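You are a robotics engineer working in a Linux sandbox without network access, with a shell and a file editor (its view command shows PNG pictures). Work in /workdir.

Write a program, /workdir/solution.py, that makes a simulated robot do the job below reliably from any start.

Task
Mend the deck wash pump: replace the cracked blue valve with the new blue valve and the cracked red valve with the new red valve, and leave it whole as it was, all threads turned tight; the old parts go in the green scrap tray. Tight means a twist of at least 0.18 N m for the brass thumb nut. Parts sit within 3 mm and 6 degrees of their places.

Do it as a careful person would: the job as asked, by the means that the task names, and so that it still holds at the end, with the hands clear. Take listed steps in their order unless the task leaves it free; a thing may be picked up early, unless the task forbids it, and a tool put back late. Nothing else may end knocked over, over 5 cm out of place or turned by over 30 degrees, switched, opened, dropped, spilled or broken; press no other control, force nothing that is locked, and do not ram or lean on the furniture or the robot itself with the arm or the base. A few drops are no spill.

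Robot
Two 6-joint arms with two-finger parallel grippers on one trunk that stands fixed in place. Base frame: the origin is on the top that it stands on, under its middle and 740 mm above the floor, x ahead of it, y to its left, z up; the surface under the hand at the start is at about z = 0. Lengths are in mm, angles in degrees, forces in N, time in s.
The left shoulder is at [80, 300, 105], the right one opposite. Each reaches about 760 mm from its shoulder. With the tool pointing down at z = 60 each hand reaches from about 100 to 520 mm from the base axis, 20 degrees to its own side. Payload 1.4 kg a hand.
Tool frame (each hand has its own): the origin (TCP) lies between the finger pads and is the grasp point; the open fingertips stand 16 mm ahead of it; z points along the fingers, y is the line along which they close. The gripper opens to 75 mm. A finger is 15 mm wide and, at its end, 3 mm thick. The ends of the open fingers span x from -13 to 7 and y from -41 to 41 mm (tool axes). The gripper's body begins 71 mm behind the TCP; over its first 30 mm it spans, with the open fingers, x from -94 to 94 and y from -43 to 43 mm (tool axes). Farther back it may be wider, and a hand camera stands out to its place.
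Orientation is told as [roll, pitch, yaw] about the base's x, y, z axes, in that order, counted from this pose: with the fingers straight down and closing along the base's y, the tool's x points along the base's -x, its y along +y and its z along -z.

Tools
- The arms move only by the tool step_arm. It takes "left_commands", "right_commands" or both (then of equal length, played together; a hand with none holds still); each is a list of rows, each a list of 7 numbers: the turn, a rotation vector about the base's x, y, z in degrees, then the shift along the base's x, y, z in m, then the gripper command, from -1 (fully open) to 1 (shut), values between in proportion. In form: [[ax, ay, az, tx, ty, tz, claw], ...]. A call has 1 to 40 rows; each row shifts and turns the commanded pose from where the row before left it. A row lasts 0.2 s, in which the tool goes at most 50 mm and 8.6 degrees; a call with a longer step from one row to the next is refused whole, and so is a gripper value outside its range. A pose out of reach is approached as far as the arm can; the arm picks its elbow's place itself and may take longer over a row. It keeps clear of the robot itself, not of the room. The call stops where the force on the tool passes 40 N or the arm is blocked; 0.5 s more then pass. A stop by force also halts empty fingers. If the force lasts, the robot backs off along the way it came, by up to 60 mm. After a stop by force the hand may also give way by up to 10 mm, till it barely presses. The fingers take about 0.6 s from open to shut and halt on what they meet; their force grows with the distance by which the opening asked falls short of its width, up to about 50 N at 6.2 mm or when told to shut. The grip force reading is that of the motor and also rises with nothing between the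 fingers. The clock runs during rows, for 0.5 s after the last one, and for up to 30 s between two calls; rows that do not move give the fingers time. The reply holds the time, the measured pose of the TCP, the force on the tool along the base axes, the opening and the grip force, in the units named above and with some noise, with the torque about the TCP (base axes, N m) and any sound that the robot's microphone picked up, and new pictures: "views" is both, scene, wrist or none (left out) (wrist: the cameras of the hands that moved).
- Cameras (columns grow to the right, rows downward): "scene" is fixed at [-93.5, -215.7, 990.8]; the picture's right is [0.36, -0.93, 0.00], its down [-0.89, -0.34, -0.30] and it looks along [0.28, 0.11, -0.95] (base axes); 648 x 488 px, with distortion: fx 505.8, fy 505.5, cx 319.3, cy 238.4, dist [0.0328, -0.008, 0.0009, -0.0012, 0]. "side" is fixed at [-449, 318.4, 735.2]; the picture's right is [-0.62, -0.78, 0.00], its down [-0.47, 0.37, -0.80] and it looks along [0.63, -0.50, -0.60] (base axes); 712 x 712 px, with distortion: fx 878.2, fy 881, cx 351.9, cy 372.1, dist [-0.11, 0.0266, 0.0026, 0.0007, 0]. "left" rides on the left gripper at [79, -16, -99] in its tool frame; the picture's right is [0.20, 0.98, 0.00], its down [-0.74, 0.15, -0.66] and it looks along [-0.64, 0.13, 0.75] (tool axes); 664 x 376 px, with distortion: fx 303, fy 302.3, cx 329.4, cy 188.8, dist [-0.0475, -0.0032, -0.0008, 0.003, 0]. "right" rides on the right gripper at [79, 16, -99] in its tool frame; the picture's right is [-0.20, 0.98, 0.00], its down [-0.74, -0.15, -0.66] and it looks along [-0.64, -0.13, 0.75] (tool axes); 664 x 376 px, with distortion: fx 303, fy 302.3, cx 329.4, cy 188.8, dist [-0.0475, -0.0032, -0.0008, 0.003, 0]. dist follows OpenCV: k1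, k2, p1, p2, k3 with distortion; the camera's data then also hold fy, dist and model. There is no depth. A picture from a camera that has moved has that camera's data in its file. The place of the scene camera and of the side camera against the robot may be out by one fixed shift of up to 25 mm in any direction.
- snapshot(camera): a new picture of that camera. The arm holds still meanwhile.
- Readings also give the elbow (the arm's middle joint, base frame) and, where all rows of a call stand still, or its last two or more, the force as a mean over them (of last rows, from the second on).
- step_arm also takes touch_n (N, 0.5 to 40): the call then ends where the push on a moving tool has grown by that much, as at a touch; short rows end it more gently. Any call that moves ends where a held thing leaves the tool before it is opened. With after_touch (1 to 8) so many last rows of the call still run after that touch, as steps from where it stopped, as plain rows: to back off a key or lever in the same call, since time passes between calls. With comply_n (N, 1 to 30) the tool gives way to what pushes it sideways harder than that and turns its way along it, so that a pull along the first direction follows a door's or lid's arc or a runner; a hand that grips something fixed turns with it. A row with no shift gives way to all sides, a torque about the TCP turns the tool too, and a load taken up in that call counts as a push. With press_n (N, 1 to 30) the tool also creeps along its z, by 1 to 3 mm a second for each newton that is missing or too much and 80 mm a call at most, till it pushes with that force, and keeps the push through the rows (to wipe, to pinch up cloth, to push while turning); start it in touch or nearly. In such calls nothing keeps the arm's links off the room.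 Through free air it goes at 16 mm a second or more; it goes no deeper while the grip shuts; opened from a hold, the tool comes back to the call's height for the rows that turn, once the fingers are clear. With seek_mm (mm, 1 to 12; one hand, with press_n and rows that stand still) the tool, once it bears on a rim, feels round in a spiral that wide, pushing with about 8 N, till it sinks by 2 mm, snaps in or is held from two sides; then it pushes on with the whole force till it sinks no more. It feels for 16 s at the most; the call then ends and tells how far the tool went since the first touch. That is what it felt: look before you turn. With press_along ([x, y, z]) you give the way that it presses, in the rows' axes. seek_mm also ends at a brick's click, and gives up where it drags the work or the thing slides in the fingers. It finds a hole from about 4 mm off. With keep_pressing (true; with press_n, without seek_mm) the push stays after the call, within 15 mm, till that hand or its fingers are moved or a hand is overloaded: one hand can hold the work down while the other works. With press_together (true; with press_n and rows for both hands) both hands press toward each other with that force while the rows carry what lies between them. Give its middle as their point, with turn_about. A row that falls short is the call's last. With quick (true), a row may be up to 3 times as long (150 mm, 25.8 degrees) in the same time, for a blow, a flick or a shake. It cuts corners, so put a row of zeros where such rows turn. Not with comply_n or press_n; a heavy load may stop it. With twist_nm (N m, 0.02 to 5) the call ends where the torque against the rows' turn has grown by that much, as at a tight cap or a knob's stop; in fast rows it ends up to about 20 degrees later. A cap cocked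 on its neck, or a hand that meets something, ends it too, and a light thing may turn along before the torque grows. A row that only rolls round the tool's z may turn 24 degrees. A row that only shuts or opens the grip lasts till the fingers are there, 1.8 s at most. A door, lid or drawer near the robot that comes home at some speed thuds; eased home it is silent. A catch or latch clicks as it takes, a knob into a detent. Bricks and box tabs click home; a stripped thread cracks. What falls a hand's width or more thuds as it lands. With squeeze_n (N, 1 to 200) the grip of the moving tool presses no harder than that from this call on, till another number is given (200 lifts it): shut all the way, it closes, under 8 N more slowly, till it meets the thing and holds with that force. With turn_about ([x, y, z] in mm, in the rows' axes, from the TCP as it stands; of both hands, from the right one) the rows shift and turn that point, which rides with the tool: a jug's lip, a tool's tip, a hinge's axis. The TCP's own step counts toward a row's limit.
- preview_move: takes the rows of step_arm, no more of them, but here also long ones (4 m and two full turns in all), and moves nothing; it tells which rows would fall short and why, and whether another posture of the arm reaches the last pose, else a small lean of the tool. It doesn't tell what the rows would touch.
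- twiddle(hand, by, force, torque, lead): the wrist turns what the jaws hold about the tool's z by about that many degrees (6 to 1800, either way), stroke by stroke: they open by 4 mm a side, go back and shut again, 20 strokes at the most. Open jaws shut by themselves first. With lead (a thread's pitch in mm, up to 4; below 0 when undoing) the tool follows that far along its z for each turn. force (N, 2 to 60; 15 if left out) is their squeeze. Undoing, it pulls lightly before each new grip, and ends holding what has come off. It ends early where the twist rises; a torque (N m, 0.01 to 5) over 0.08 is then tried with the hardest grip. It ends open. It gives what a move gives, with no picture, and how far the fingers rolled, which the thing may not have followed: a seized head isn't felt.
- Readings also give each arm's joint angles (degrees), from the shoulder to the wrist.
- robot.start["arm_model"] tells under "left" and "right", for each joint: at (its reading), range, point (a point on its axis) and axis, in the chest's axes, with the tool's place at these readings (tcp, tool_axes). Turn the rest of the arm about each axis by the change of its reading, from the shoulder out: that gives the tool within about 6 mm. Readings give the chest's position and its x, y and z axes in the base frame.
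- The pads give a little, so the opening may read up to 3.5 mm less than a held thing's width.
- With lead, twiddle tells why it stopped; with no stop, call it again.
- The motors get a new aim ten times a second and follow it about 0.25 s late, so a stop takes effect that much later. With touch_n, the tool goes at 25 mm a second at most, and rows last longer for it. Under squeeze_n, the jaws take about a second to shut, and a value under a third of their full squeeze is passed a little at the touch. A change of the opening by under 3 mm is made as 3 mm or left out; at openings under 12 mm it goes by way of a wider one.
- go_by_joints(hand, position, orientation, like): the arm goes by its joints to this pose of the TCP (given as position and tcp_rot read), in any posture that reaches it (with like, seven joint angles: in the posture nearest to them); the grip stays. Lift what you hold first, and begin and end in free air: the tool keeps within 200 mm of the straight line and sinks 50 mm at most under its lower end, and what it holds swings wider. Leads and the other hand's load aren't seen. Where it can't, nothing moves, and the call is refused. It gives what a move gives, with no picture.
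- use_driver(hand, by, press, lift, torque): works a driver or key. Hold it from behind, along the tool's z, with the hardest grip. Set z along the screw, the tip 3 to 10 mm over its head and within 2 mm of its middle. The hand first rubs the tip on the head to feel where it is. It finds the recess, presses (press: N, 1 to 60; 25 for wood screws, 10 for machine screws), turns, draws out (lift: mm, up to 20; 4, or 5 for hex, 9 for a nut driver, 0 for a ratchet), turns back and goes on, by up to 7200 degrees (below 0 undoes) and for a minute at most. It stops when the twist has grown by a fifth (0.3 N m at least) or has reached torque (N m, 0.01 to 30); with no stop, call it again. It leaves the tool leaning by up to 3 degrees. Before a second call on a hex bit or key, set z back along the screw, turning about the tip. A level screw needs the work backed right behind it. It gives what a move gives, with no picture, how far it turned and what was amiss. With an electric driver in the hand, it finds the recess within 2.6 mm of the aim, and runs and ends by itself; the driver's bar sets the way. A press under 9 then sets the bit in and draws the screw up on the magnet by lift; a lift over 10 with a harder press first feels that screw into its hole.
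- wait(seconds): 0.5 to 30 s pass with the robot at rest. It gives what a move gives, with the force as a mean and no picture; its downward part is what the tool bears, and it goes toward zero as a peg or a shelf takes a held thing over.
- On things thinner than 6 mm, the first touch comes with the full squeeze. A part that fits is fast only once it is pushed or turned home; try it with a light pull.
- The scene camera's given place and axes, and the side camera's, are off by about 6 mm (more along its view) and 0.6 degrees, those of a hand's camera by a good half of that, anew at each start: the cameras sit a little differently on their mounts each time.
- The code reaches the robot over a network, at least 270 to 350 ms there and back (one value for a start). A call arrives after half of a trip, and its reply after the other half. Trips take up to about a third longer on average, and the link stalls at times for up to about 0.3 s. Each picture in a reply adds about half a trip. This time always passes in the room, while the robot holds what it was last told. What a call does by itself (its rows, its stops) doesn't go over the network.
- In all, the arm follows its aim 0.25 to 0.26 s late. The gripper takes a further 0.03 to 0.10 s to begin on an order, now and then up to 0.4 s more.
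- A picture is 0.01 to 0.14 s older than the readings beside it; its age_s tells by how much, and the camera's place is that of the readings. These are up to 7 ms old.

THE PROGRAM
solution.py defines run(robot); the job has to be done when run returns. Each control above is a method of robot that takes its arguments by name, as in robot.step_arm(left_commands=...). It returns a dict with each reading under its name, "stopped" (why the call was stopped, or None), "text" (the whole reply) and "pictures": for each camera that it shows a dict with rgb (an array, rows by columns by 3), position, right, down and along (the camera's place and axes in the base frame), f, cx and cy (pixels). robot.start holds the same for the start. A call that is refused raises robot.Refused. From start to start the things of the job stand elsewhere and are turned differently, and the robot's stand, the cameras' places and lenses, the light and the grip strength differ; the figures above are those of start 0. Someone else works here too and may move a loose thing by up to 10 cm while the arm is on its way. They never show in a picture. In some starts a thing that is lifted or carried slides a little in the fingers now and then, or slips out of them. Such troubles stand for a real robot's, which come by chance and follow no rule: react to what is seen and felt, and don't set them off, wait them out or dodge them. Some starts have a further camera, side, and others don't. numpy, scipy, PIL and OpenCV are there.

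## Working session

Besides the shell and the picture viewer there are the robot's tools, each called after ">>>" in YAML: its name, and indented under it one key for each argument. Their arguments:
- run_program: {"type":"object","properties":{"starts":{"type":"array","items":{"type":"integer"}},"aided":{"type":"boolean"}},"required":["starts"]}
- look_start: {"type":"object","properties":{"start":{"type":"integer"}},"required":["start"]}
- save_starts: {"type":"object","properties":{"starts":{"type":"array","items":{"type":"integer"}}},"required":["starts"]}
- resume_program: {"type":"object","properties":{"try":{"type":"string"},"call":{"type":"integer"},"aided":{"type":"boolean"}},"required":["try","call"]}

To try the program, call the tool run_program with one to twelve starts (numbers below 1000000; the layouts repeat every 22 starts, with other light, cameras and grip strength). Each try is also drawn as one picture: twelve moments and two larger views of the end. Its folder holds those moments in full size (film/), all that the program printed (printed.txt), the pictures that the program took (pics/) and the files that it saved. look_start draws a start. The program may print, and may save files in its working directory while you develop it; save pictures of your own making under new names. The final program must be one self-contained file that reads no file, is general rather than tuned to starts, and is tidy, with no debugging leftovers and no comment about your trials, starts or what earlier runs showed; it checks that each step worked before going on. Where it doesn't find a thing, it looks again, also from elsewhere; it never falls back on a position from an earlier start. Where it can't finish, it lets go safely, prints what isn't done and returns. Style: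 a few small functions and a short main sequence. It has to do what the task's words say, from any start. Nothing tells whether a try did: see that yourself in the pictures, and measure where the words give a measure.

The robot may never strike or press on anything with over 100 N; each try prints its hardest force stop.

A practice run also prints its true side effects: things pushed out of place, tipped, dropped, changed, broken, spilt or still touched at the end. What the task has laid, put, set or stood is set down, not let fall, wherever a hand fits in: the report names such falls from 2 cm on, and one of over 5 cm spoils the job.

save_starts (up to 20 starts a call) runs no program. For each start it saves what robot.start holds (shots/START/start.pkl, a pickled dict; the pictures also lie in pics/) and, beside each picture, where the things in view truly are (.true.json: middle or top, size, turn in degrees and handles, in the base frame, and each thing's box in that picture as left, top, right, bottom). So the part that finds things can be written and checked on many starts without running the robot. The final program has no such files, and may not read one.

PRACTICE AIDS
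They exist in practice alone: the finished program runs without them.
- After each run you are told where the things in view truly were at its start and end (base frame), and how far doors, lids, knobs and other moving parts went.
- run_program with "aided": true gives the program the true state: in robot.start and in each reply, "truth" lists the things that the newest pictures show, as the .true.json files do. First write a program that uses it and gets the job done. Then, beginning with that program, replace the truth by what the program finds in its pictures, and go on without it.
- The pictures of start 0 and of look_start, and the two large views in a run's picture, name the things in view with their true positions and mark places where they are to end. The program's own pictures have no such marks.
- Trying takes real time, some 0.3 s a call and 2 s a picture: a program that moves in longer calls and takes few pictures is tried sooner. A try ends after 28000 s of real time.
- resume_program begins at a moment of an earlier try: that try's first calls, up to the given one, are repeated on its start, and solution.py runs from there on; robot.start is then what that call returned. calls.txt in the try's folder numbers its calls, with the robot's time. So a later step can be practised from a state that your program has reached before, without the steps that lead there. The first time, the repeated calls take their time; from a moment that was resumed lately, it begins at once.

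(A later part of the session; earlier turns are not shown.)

```bash
cd /workdir && wc -l dev/[a-h]_*.py && cat dev/f_arm.py
```

```text
  163 dev/a_geo.py
   48 dev/b_model.py
  190 dev/c_view.py
   43 dev/d_find.py
  114 dev/e_cal.py
  262 dev/f_arm.py
  373 dev/g_bench.py
  447 dev/h_job.py
 1640 total
# ---------------------------------------------------------------- moving

class Trouble(Exception):
    """A step of the job that went wrong."""


class OutOfReach(Trouble):
    """A step that the other arm may be better placed for."""


def pointing_down(position, yaw):
    """The tool upright at this place, with its camera looking toward the yaw."""
    return shift(*position) @ turn(z=yaw) @ TOOL_DOWN


def crowding(gaps):
    return 6 * np.exp(-np.maximum(gaps, -8) / 8).sum(-1)


def likeness(pose, poses):
    """How alike (0 to 1) the poses are turned."""
    return np.exp(-norm(to_twist(inv(pose) @ poses)[:, :3], axis=1) / 20)


class Arm:
    """One arm, moved and read in true poses."""

    TUCKED = np.array([0.0, -22, 105, 84, 90, 0])
    LIFTS = np.array([0, 15, 30, 48, 75, 105, 135])

    def __init__(self, bench, side):
        self.bench, self.side, self.joints = bench, side, bench.calibration.joints[side]
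        self.opening, self.goal = OPEN, self.told

    def reading(self, name):
        return self.bench.reply[f"{self.side}_{name}"]

    @property
    def angles(self):
        return np.array(self.reading("joint angles"))[self.joints.used]

    @property
    def told(self):
        rotation = Rotation.from_euler("xyz", self.reading("tcp_rot"), degrees=True).as_matrix()
        return pose_of(self.reading("position"), rotation) @ TOOL_DOWN

    @property
    def errors(self):
        return self.bench.calibration.errors(self.side)

    @property
    def pose(self):
        return self.joints.correction(self.angles, self.errors) @ self.told

    @property
    def load(self):
        return next((thing for thing in self.bench.things if thing.carrier is self), None)

    @property
    def other(self):
        return next(arm for arm in self.bench.arms if arm is not self)

    def bearing(self, place):
        return heading(place[:2] - self.joints.foot[:2])

    def solve(self, poses):
        return self.joints.solve(poses, self.errors)

    def eased(self, pose, slack=1.0):
        """The pose, with the fingers swung outward about their tips as little as the wrist's range needs."""
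        frame, leans = shift(*apply(pose, (0, 0, 8))) @ turn(z=self.bearing(pose[:, 3])), np.arange(0, 31, 6)
        wrist = self.solve([frame @ turn(y=-lean) @ inv(frame) @ pose for lean in leans])[:, 3]
        lean = np.interp(slack - self.joints.range[3, 1], -wrist, leans)
        return frame @ turn(y=-lean) @ inv(frame) @ pose

    def rows(self, postures, step=25.0, turning=8.0):
        """Rows that lead on from the last goal through these joint readings."""
        if self.joints.slack(postures).min() < -4:
            raise Trouble(f"the {self.side} arm does not reach that far")
        rows = []
        for goal in self.joints.forward(postures):
            rotation, way = to_twist(goal @ inv(self.goal))[:3], goal[:3, 3] - self.goal[:3, 3]
            count = int(max(norm(way) / step, norm(rotation) / turning) + 1)
            rows += [[*map(float, rotation / count), *map(float, way / count / 1000), self.claw]] * count
            self.goal = goal
        return rows

    @property
    def claw(self):
        return 1 - 2 * self.opening / OPEN

    def still(self, count=1):
        return [[0.0] * 6 + [self.claw]] * count

    def send(self, rows, **options):
        """Play the rows; whether they ended at a touch or a twist that the options ask for."""
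        if max(norm(row[:3]) for row in rows) > 8.5:
            options["quick"] = True
        for first in range(0, len(rows), 40):
            reply = self.bench.call("step_arm", **{f"{self.side}_commands": rows[first:first + 40]}, **options)
            stopped = reply["stopped"] or ""
            if stopped or "out of reach" in reply["text"]:
                self.goal = self.told
            if stopped:
                break
        mishap = "body" in stopped or stopped and "asked" not in stopped and "seek_mm" not in options
        if mishap:
            self.bench.call("wait", seconds=1)
        if self.load and self.reading("grip_width") < self.load.grip.width - 7:
            raise Trouble(f"the {self.load.lose()} has left the fingers")
        if mishap:
            raise Trouble(stopped)
        return bool(stopped)

    def move(self, *poses, step=25.0, **options):
        return self.send(self.rows(self.solve(poses), step) + self.still(), **options)

    def rebase(self, share=1.0):
        """In free air, let the next rows also take up this share of what the soft joints have left over."""
        self.goal = self.goal @ from_twist(to_twist(inv(self.goal) @ self.told) * share)

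    def settle(self, pose, within=0.9, step=12.0):
        """Go to the pose through free air, as closely as the joints' friction lets."""
        for _ in range(3):
            self.move(pose, step=step)
            miss = to_twist(inv(pose) @ self.pose)
            miss = norm(miss[3:]) + norm(miss[:3]) * 0.5
            self.rebase(1 if miss > 2.5 else 0.6)
            if miss < within:
                return
            if norm(self.reading("ft_force")) > 12:
                break
        if miss > 7:
            raise Trouble(f"the {self.side} hand is held up on its way")

    def lower(self, pose, touch=6):
        """Go down to the pose, but stop at a touch; whether there was one."""
        way = np.linspace(0, (self.pose - pose)[2, 3], 4, endpoint=False)[::-1]
        return self.move(*[shift(z=height) @ pose for height in way], step=2.5, touch_n=touch)

    def rise(self, height):
        """Go straight up, as far as the joints let."""
        postures = self.solve([self.eased(shift(z=z) @ self.pose) for z in np.linspace(0, height, int(abs(height) / 25) + 2)[1:]])
        postures = postures[np.logical_and.accumulate(self.joints.slack(postures) > 0)]
        if height > 0 and len(postures):
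            self.goal = self.told
            self.send(self.rows(postures, 10) + self.still())
            self.rebase()

    def back_off(self):
        """After a mishap, open the fingers unless they carry something, and get clear."""
        with contextlib.suppress(Trouble):
            if not self.load:
                self.grip(max(self.opening, 42))
            self.rise(min(40, 180 - self.pose[2, 3]))

    def grip(self, opening, **options):
        self.opening = opening
        self.send(self.still(), **options)
        return self.reading("grip_width")

    def limbs(self, postures):
        """The foot, shoulder, upper arm, forearm and hand, each as two ends and a radius."""
        foot, links = self.joints.foot, self.joints.links(postures)
        shoulder, elbow, wrist, hand = (links[k][:, None, :3] @ np.r_[self.joints.points[k], 1] for k in (1, 2, 3, 4))
        return [(foot, foot + 90 * UP, 52), (shoulder, shoulder + UP, 38), (shoulder, elbow, 19), (elbow, wrist, 52),
                (hand, self.joints.forward(postures)[:, None, :3, 3], 102)]

    def gaps(self, postures, opening=None, target=None):
        """How near the arm comes to each obstacle in each posture; its load counts, unless it is the target.

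        The robot keeps clear of itself by its readings, so those gaps are also reckoned without the calibration."""
        if len(postures) > 200:
            return np.vstack([self.gaps(part, opening, target) for part in np.array_split(postures, len(postures) // 150 + 1)])
        skin = [fingers(round(opening or self.reading("grip_width"))).skin, WRIST.skin]
        if self.load not in (None, target):
            skin.append(apply(self.load.local, self.load.shape.skin))
        points, told = (np.vstack(skin) @ poses[:, :3, :3].transpose(0, 2, 1) + poses[:, None, :3, 3]
                        for poses in (self.joints.bent(postures, self.errors), self.joints.forward(postures)))
        *limbs, (elbow, wrist, _), (hand, _, _) = self.limbs(postures)
        forearm = np.hstack([elbow + (wrist - elbow) * np.linspace(0, 1, 9)[:, None], hand])
        gaps = [points[..., 2].min(-1), WALL_Y - np.maximum(points[..., 1].max(-1), forearm[..., 1].max(-1) + 40)]
        for shape, pose in self.bench.scenery(target, self.load):
            gaps += list(np.minimum(shape.gaps(apply(inv(pose), points)), shape.gaps(apply(inv(pose), forearm), 45)))
        gaps += [segment_distance(told, *ends).min(-1) - radius for *ends, radius in limbs + self.other.limbs(self.other.angles[None])]
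        gaps += [segment_distance(forearm, *POLE_AXIS).min(-1) - 75, *STAND.gaps(points, -3), *STAND.gaps(told, -3)]
        return np.array(gaps).T

    def previewed(self, postures):
        """Whether the robot itself finds all these postures in reach, one after the other."""
        goal, rows = self.goal, self.rows(postures, 999, 999)
        self.goal = goal
        return "fall short" not in self.bench.call("preview_move", **{f"{self.side}_commands": rows})["text"]

    def route(self, goal, then=()):
        """Postures on a clear way to the goal, straight or by way of tucked ones; None if there is none."""
        if self.joints.slack(goal) < 0:
            return None
        start, ways = self.angles, []
        first, last = (np.r_[end[0], self.TUCKED[1:5], end[5]] for end in (start, goal))
        square = [np.r_[end[0], self.TUCKED[1:]] for end in (start, goal)]
        for vias in ([], [first], [last], [first, last], square, [first, *square, last]):
            stations = [start, *vias, goal]
            way = np.vstack([start] + [np.linspace(a, b, int(norm((b - a) * (1, 1.3, 1.3, 1, 1, 0.4)) / 7) + 2)[1:]
                                       for a, b in zip(stations, stations[1:])])
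            gaps = self.gaps(way)
            if np.all(gaps.min(0) > np.minimum(gaps[[0, -1]].min(0) - 1, 7)):
                ways.append((len(way) / 8 + crowding(gaps.min(0)), way[1:]))
        for _, way in sorted(ways, key=lambda w: w[0])[:2]:
            if self.previewed(np.vstack([way[::-1][::len(way) // 25 + 1][::-1], *then])):
                return way
        return None

    def travel(self, posture, then=()):
        """Go to the posture on a clear way, if there is one and the postures to follow are in reach too."""
        way = self.route(posture, then)
        if way is not None:
            self.send(self.rows(way, 25 if self.load else 35) + self.still())
            self.rebase()
        return way is not None

    def tuck(self, outward=0):
        """Draw the hand in, high over the table and turned by so many degrees away from the other arm, if there is room."""
        posture = self.TUCKED + np.eye(6)[0] * outward * self.joints.sense * np.sign(self.joints.foot[1])
        if self.gaps(posture[None]).min() < 0:
            posture = self.TUCKED
        if np.abs(self.angles - posture).max() > 5:
            self.travel(posture)

    def rate(self, goals, least, opening, target):
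        """For each goal, how awkward it is to come down to it from at least so high, and the postures of that way."""
        lines = self.solve([shift(z=lift) @ goal for goal in goals for lift in self.LIFTS]).reshape(len(goals), -1, 6)
        slack = np.minimum.accumulate(self.joints.slack(lines), 1)
        free = slack > 2.5
        gaps = self.gaps(np.vstack([self.angles, lines[free]]), opening, target)
        room = np.full((*free.shape, gaps.shape[1]), -1.0)
        room[free] = gaps[1:]
        room[..., 0] += 4 * free
        room = np.minimum.accumulate(room, 1)
        costs = crowding(room) + 5 / np.maximum(slack, 2.5) + (135 - self.LIFTS) / 60 + np.abs(lines[:, :1, 5]) / 80
        costs[(room.min(-1) < 0) | (self.LIFTS < least)] = np.inf
        return costs.min(1), [line[level::-1] for line, level in zip(lines, costs.argmin(1))]

    def approach(self, goals, costs, least, opening, target):
        """Go to above the best of the goals that is in reach; its index and the height above it."""
        costs, lines = np.array(costs, float), {}
        for _ in range(80):
            while costs.argmin() not in lines:
                fresh = [k for k in np.argsort(costs, kind="stable") if k not in lines][:72]
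                awkward, found = self.rate(goals[fresh], least, opening, target)
                costs[fresh] += awkward
                lines.update(zip(fresh, found))
            index = costs.argmin()
            if costs[index] == np.inf:
                break
            if self.travel(lines[index][0], lines[index][1:]):
                return index, self.LIFTS[len(lines[index]) - 1]
            costs += 3 * likeness(goals[index], goals)
            costs[index] = np.inf
        raise OutOfReach(f"the {self.side} hand finds no way in for the {target.name}")
```

```bash
cd /workdir && cat dev/g_bench.py
```

```text
# ---------------------------------------------------------------- keeping track of the things

# A grip: the height of its middle on the thing, those of the fingertips and of the face under them over the ground,
# widths (mm) and force (N).
Grip = namedtuple("Grip", "middle tips ledge width opening squeeze")
# A kind: its distinct yaws, the tilts at which it can lie, the heights over its home at which it can rest,
# the height over its home at which it enters, and its grips when it stands and when it has toppled.
Kind = namedtuple("Kind", "shape bulk height yaws tilts perches entry grips", defaults=((), (), 0, ()))
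NUT_KIND = Kind(NUT, NUT, NUT_HEIGHT, (0,), (45, 90, 180), (5.7,), 7,
                (Grip(10.6, 2.5, 0, 27, 42, 25), Grip(10.6, 2.5, 0, 27, 46, 25)))
VALVE_KIND = Kind(VALVE, VALVE, 25, (0, -15, 15, 30), (90, 110, 180), (0,), 10,
                  (Grip(20, 14.5, 12, 12.4, 21, 30), Grip(6, 2.5, 0, 24, 44, 25)))
HEAD_KIND = Kind(HEAD, HEAD, 40, range(-90, 90, 15), (), (0, 15, 29), 29, (Grip(33, 25, 22, 33, 52, 45),))
TRAY_KIND = Kind(TRAY, TRAY_WALLS, 25, range(-90, 90, 15))


class Thing:
    """A loose thing, with its pose on what carries it: the pump, the tray, a hand, or the table (None)."""

    def __init__(self, name, kind, colour, carrier=None, home=None):
        self.__dict__.update(kind._asdict())
        self.name, self.colour, self.carrier, self.home = name, colour, carrier, home
        self.local = home if carrier else None
        self.last = self.grip = self.taken = None
        self.tried = []

    @property
    def pose(self):
        if self.carrier is None:
            return self.local
        return None if self.carrier.pose is None else self.carrier.pose @ self.local

    @property
    def middle(self):
        return apply(self.pose, self.height / 2 * UP)

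    @property
    def toppled(self):
        return tilt(self.pose) > 25

    @property
    def at_home(self):
        miss = (self.local - self.home)[:3, 3] if isinstance(self.carrier, Pump) else np.full(3, np.inf)
        return norm(miss[:2]) < 3 and abs(miss[2]) < 3.5

    def laid(self, angle):
        """Its pose when it rests on the ground at this tilt, with its middle over the origin."""
        pose = turn(y=angle) @ shift(z=-self.height / 2)
        return shift(z=-apply(pose, self.shape.skin)[:, 2].min() if angle else self.height / 2) @ pose

    def put(self, pose, carrier=None):
        self.carrier, self.local = carrier, pose if carrier is None else inv(carrier.pose) @ pose

    def lose(self):
        self.last, self.carrier, self.local = self.pose, None, None
        return self.name


class Pump:
    name, bulk, carrier = "pump", OPEN_PUMP, None

    def __init__(self, calibration):
        self.calibration = calibration

    @property
    def pose(self):
        return self.calibration.pump()

    def doubt(self, millimetres):
        self.calibration.move_pump(self.pose, millimetres)


class Bench:
    """The robot and all that it knows of the things before it."""

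    def __init__(self, robot):
        self.robot, self.reply = robot, dict(robot.start)
        chest = np.array(self.reply["chest position"])
        self.calibration = Calibration({s: Joints(self.reply["arm_model"][s], chest) for s in ("right", "left")})
        self.right, self.left = self.arms = Arm(self, "right"), Arm(self, "left")
        self.pump, self.tray = Pump(self.calibration), Thing("scrap tray", TRAY_KIND, "green")
        self.head = Thing("pump head", HEAD_KIND, "grey", self.pump, shift(z=BODY_TOP))
        self.nuts = [Thing("thumb nut", NUT_KIND, "brass", self.pump, shift(x, 0, HEAD_TOP)) for x in ENDS]
        self.old = [Thing(f"cracked {colour} valve", VALVE_KIND, colour, self.pump, shift(x, 0, SEAT_FLOOR))
                    for colour, x in (("blue", -SEAT_X), ("red", SEAT_X))]
        self.new = [Thing(f"new {valve.colour} valve", VALVE_KIND, valve.colour, home=valve.home) for valve in self.old]
        self.leaflet = Thing("leaflet", Kind(LEAFLET, LEAFLET, 262, ()), "white")
        self.things = [self.leaflet, self.tray, self.head, *self.nuts, *self.old, *self.new]
        self.bare = np.zeros(len(TABLE), bool)

    def call(self, tool, **arguments):
        try:
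            reply = getattr(self.robot, tool)(**arguments)
        except self.robot.Refused as refusal:
            for arm in self.arms:
                arm.goal = arm.told
            raise Trouble(f"the robot refused a call ({refusal})") from refusal
        self.reply.update(reply)
        return reply

    def known(self, *but):
        return [thing for thing in self.things if thing not in but and thing.pose is not None]

    def scenery(self, *but):
        """The solids and poses of all things whose place is known."""
        return [(thing.bulk, thing.pose) for thing in [self.pump] * (self.pump not in but) + self.known(*but)]

    def shelves(self):
        """The level faces onto which a small thing can fall: their pose and half sizes, and whether it is the tray."""
        faces = [(self.pump, 8.6, (69, 52)), (self.pump, BODY_TOP, (74, 34)), (self.head, 22, (74, 28)), (self.tray, TRAY_FLOOR, (50, 40))]
        return [(thing.pose @ shift(z=z), half, thing is self.tray) for thing, z, half in faces if thing.pose is not None]

    def pump_as_it_stands(self):
        """The pump's shape, and the things that are part of it."""
        if not self.head.at_home:
            return OPEN_PUMP, []
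        if all(nut.carrier is self.pump and nut.local[2, 3] < HEAD_TOP + 0.5 for nut in self.nuts):
            return WHOLE_PUMP, [self.head, *self.nuts, *self.old, *self.new]
        return CLOSED_PUMP, [self.head]


# ---------------------------------------------------------------- looking

def aim(arm, view):
    view.camera = arm.bench.calibration.camera(arm.side, arm.angles, view.told)
    view.blockers = [(fingers(round(arm.reading("grip_width"))), arm.pose), (POLE, np.eye(4))]
    return view


def snapshot(arm):
    return aim(arm, View(arm.bench.call("snapshot", camera=arm.side)["pictures"][arm.side]))


def sight_fingers(arm, view):
    """Learn from the open fingers how the camera sits on the hand."""
    calibration, (shape, tool) = arm.bench.calibration, view.blockers.pop(0)
    fit = search(view, shape, [tool], spread(0.3, 0.3, 0.3, 3, 3, 3), 22, tries=1)
    if fit.share > 0.45:
        calibration.add(lambda values: inv(view.told @ from_twist(calibration.errors(arm.side, values)[12:])) @ arm.told,
                        inv(view.camera) @ fit.pose, inv(fit.information) + spread(0.2, 0.2, 0.2, 0.4, 0.2, 0.4))
    DEBUG(view, f"fingers {fit.share:.2f}")
    aim(arm, view)


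def sight_pump(arm, view, wide=False):
    """The pump's fit in this picture, which also refines the calibration; None if it isn't seen."""
    def predict(values):
        return inv(calibration.camera(arm.side, arm.angles, view.told, values)) @ calibration.pump(values)

    bench, calibration = arm.bench, arm.bench.calibration
    shape, parts = bench.pump_as_it_stands()
    others, (covariance, play) = bench.scenery(bench.pump, *parts), calibration.expect(predict, arm.pose)
    if wide:
        fit = hunt(view, shape, bench.pump.pose, covariance, others)
    else:
        fit = search(view, shape, [bench.pump.pose], 2 * covariance + spread(0, 0, 0.3, 1, 1, 0), 12, others)
    DEBUG(view, f"pump {arm.side} {fit.share:.2f} {fit.amount:.0f} {to_twist(inv(arm.pose) @ bench.pump.pose @ inv(fit.pose) @ arm.pose)}", (shape, fit.pose), *others)
    if fit.share < (0.4 if wide else 0.3) or fit.merit() < (14 if wide else 9):
        return None
    seen = inv(view.camera) @ fit.pose
    calibration.add(predict, seen, inv(fit.information + 1e-4 * np.eye(6)) + play)
    aim(arm, view)
    return view.camera @ seen


def see_pump(arm, view):
    """The pump's pose as seen in this picture; if it is not there, it is looked for anew."""
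    seen = sight_pump(arm, view)
    if seen is None:
        arm.rise(25)
        arm.bench.pump.doubt(35)
        calibrate(arm, 2)
        raise Trouble("the pump is not where it was")
    return seen


def fit_thing(view, thing, guesses, freedom, doubt, others):
    """The thing's fit within about so many millimetres of the guesses; None unless its edges and its colour agree."""
    def agreement(fit):
        return view.overlap(thing.shape, fit.pose, thing.colour, others)

    radius = int(doubt * view.lens[0, 0] / norm(guesses[0][:3, 3] - view.camera[:3, 3])) + 2
    fit = search(view, thing.shape, guesses, freedom, radius, others, tries=min(len(guesses), 24), upright=True,
                 judge=lambda fit: np.sqrt(fit.merit()) * agreement(fit) ** 2)
    overlap = agreement(fit)
    DEBUG(view, f"{thing.name} {fit.share:.2f} {fit.amount:.0f} col {overlap:.2f} t{tilt(fit.pose):.0f} d {(fit.pose - guesses[0])[:3, 3]}", (thing.shape, fit.pose), *others, thing=thing, pose=fit.pose)
    good = np.all(np.greater((fit.share, fit.amount, overlap), (0.33, 25, 0.65) if thing.shape is HEAD else (0.18, 6, 0.45)))
    fit.share *= overlap
    return fit if good else None


def on_level(thing, doubt):
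    """The freedom of a thing that rests on a level face."""
    return spread(0.02, 0.02, 8, doubt, doubt, 2 if thing.shape is HEAD else 0.02)


def sight(arm, view, thing):
    """Whether the thing is seen about where it was thought to stand; its pose is brought up to date."""
    doubt = 4 if thing.carrier is arm.bench.pump else 10
    guesses = [thing.pose @ turn(z=yaw) for yaw in (thing.yaws if thing.shape is VALVE else [0])]
    fit = fit_thing(view, thing, guesses, on_level(thing, doubt), doubt, arm.bench.scenery(thing))
    if fit:
        thing.put(fit.pose, thing.carrier)
    return fit is not None


def sight_load(arm, view):
    """Bring up to date how the load lies between the fingers, where it may have slid down."""
    thing = arm.load
    if thing.shape is HEAD:
        fit = fit_thing(view, thing, [thing.pose], spread(2, 2, 3, 2, 2, 3), 4, arm.bench.scenery(thing))
    else:
        guesses = [shift(z=-slide) @ arm.pose @ thing.taken for slide in (0, 4, 8)]
        fit = fit_thing(view, thing, guesses, spread(0.02, 0.02, 0.02, 0.5, 0.5, 1), 0, arm.bench.scenery(thing))
    if fit:
        thing.put(fit.pose, arm)


def candidates(bench, view, thing):
    """Where the thing may be, going by this picture: what would carry it, guesses at its pose, and their doubt."""
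    others = bench.scenery(thing)
    rests = [[turn(z=yaw) for yaw in thing.yaws]]
    if thing.last is not None:
        rests += [[turn(z=yaw) @ thing.laid(angle) for yaw in (range(0, 360, 20) if angle < 180 else [0])] for angle in thing.tilts]
        yield bench.pump, [bench.pump.pose @ thing.home @ shift(z=z) @ turn(z=yaw) for z in thing.perches
                           for yaw in (thing.yaws if thing.shape is VALVE else [0])] if thing.perches else [], 2
    if thing.shape is HEAD:
        offsets = itertools.product(range(-80, 81, 40), repeat=2)
        yield None, [shift(*thing.last[:2, 3] + offset) @ turn(z=yaw_of(thing.last)) @ pose for offset in offsets for pose in rests[0]], 25
        return
    size = np.ptp(thing.shape.skin[:, :2], axis=0).prod()
    for shelf, half, in_tray in [(np.eye(4), None, False)] + bench.shelves() * (thing is not bench.tray):
        for place, area in view.blobs(thing.colour, shelf[2, 3] + thing.height / 2):
            near = norm(TABLE[:, :2] - place[:2], axis=1) < np.sqrt(size) + 15
            on_it = bench.bare[near].sum() > 0.2 * near.sum() if half is None else np.all(np.abs(apply(inv(shelf), place)[:2]) < half)
            if 0.15 * size < area < 3 * size and on_it and view.sees(place[None], others, 3)[0]:
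                for poses in rests:
                    yield bench.tray if in_tray else None, shift(*place[:2], shelf[2, 3]) @ poses, np.sqrt(size) / 4


def discover(arm, view, thing):
    """Whether the thing is seen anywhere in this picture, and for the most part."""
    bench, found = arm.bench, []
    for carrier, guesses, doubt in candidates(bench, view, thing):
        fit = len(guesses) and fit_thing(view, thing, guesses, on_level(thing, min(2 * doubt, 10)), doubt, bench.scenery(thing))
        if fit and view.sees(apply(fit.pose, thing.shape.skin)).mean() > 0.7:
            middle = apply(fit.pose, thing.height / 2 * UP)
            if all(norm(other.middle - middle) > 15 for other in bench.known(thing) if other.shape is thing.shape):
                as_before = thing.last is not None and abs(tilt(fit.pose) - tilt(thing.last)) < 10
                found.append((fit.share + 0.03 * (carrier is bench.pump) + 0.03 * as_before, fit.pose, carrier))
    if found:
        thing.put(*max(found, key=lambda entry: entry[0])[1:])
    return bool(found)


def look_at(arm, thing, view):
    """See that the thing still stands where it did, or where it has gone."""
    if thing.carrier is arm.bench.pump:
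        see_pump(arm, view)
    doubtful = thing.last is not None and thing.tilts and thing.carrier is not arm.bench.pump
    if doubtful:
        thing.last = thing.pose
    if doubtful and discover(arm, view, thing) or not (doubtful and thing.toppled) and sight(arm, view, thing):
        return
    thing.lose()
    if not discover(arm, view, thing):
        raise Trouble(f"the {thing.name} is not where it was")


def scan(arm, weights):
    """Pictures of the table, each from where the most of its weighted places that are still unseen show."""
    if not arm.load:
        arm.grip(OPEN)
    view = snapshot(arm)
    mount, (hand, _), scenery = inv(arm.pose) @ view.camera, view.blockers[0], arm.bench.scenery(arm.load) + [(POLE, np.eye(4))]
    postures = np.array([arm.TUCKED + (bearing, *stretch, 0, roll) for bearing in range(-90, 151, 20)
                         for stretch in ((0, 0, 0), (18, -14, 0)) for roll in (-95, -50, 0, 50, 95)])
    postures = postures[arm.gaps(postures).min(1) > 15]
    shown = []
    for tool in arm.joints.bent(postures, arm.errors):
        view.camera, view.blockers = tool @ mount, []
        near = (weights > 0) & (norm(TABLE - view.camera[:3, 3], axis=1) < 400) & view.sees(TABLE, border=30)
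        near[near] = view.sees(TABLE[near], [(hand, tool), *scenery], 5)
        shown.append(near)
    shown, weights = np.array(shown), weights.copy()
    for _ in range(10):
        best = np.argmax(shown @ weights - 1e-3 * norm(postures - arm.angles, axis=1))
        if arm.travel(postures[best]):
            view = snapshot(arm)
            note_bare_table(arm.bench, view)
            yield view
            weights[shown[best]] *= 0.2
        shown[best] = False


def note_bare_table(bench, view):
    """Mark which places show nothing but the table's own colour."""
    seen = view.sees(TABLE, bench.scenery(), 3) & (norm(TABLE - view.camera[:3, 3], axis=1) < 430)
    if seen.sum() > 100:
        bench.bare[seen] = view.sample(view.table_mask(TABLE[seen]), TABLE[seen])
        DEBUG(view, "bare", marks=(TABLE[seen], bench.bare[seen]))


def locate(arm, *things):
    """Look over the table until the place of each of these things is known."""
    missing = [thing for thing in things if thing.pose is None]
    if missing:
        near = (arm.bench.pump.pose if missing[0].last is None else missing[0].last)[:3, 3] * (1, 1, 0)
        for view in scan(arm, np.exp(-norm(TABLE - near, axis=1) / 110) * (norm(TABLE - arm.joints.foot, axis=1) < 400)):
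            missing = [thing for thing in missing if not discover(arm, view, thing)]
            if not missing:
                return
        raise OutOfReach(f"the {missing[0].name} is nowhere to be seen")


def free_spots(arm, thing):
    """Some places in easy reach with bare table all round them; small things leave those by the pump to the head."""
    bench, foot, radius = arm.bench, arm.joints.foot, 92 if thing.shape is HEAD else 55
    reach = norm(TABLE - foot, axis=1)
    costs = 2 * np.abs(reach - 240) + (norm(TABLE - bench.pump.pose[:3, 3], axis=1) if thing.shape is HEAD else np.abs(TABLE - foot)[:, 1])
    spots = [TABLE[k] for k in np.argsort(costs) if 170 < reach[k] < 340 and TABLE[k, 0] > 100 and abs(TABLE[k, 1]) < 345]
    views, free = scan(arm, ((reach > 100) & (reach < 370) & (TABLE[:, 0] > 90)) * 1.0), []
    taken = np.any([np.min(shape.gaps(apply(inv(pose), TABLE[:, None] + UP * 10)), 0) < 10 for shape, pose in bench.scenery(thing)], 0)
    while True:
        for spot in spots:
            disc = norm(TABLE - spot, axis=1) < radius
            if bench.bare[disc].mean() > 0.95 and not taken[disc].any() and all(norm(spot - other) > 25 for other in free):
                free.append(spot)
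        if free:
            return free[:6]
        if next(views, None) is None:
            raise Trouble("there is no free place on the table")


def get_bearings(first):
    """Find the pump and the leaflet from afar, then learn from close by how each arm and its camera are truly set."""
    bench = first.bench
    for outward in (0, 60, 30):
        for arm in bench.arms:
            arm.tuck(outward)
        cameras = [camera for camera in ("scene", "side") if camera in bench.robot.start["pictures"]]
        views = [View(bench.call("snapshot", camera=camera)["pictures"][camera]) for camera in cameras]
        fit, view = max(zip(map(find_pump, views), views), key=lambda pair: pair[0].merit())
        if fit.share > 0.3:
            break
    else:
        raise Trouble("the pump is nowhere to be seen")
    bench.calibration.move_pump(fit.pose, 18)
    bench.leaflet.put(find_leaflet(view))
    for arm in (first.other, first):
        calibrate(arm, 3)
        arm.tuck()
    bench.leaflet.put(shift(*(bench.pump.pose - fit.pose)[:2, 3]) @ bench.leaflet.pose)
    log("leaflet", to_twist(bench.leaflet.pose))


def calibrate(arm, wanted):
    """Look at the pump from several sides, until it has been made out in so many pictures."""
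    sightings = 0
    for back, height, roll in [(40, 205, 0), (15, 195, -45), (25, 195, 45)] * 3:
        middle = arm.bench.pump.pose[:3, 3]
        yaw = arm.bearing(middle) + roll
        outward = turn(z=yaw)[:3, 0]
        if arm.travel(arm.solve([arm.eased(pointing_down(middle - back * outward + height * UP, yaw), 4)])[0]):
            view = snapshot(arm)
            if arm.opening == OPEN:
                sight_fingers(arm, view)
            sightings += sight_pump(arm, view, wide=sightings < 2) is not None
        if sightings == wanted:
            return
    raise Trouble(f"the {arm.side} hand's camera does not make out the pump")
```

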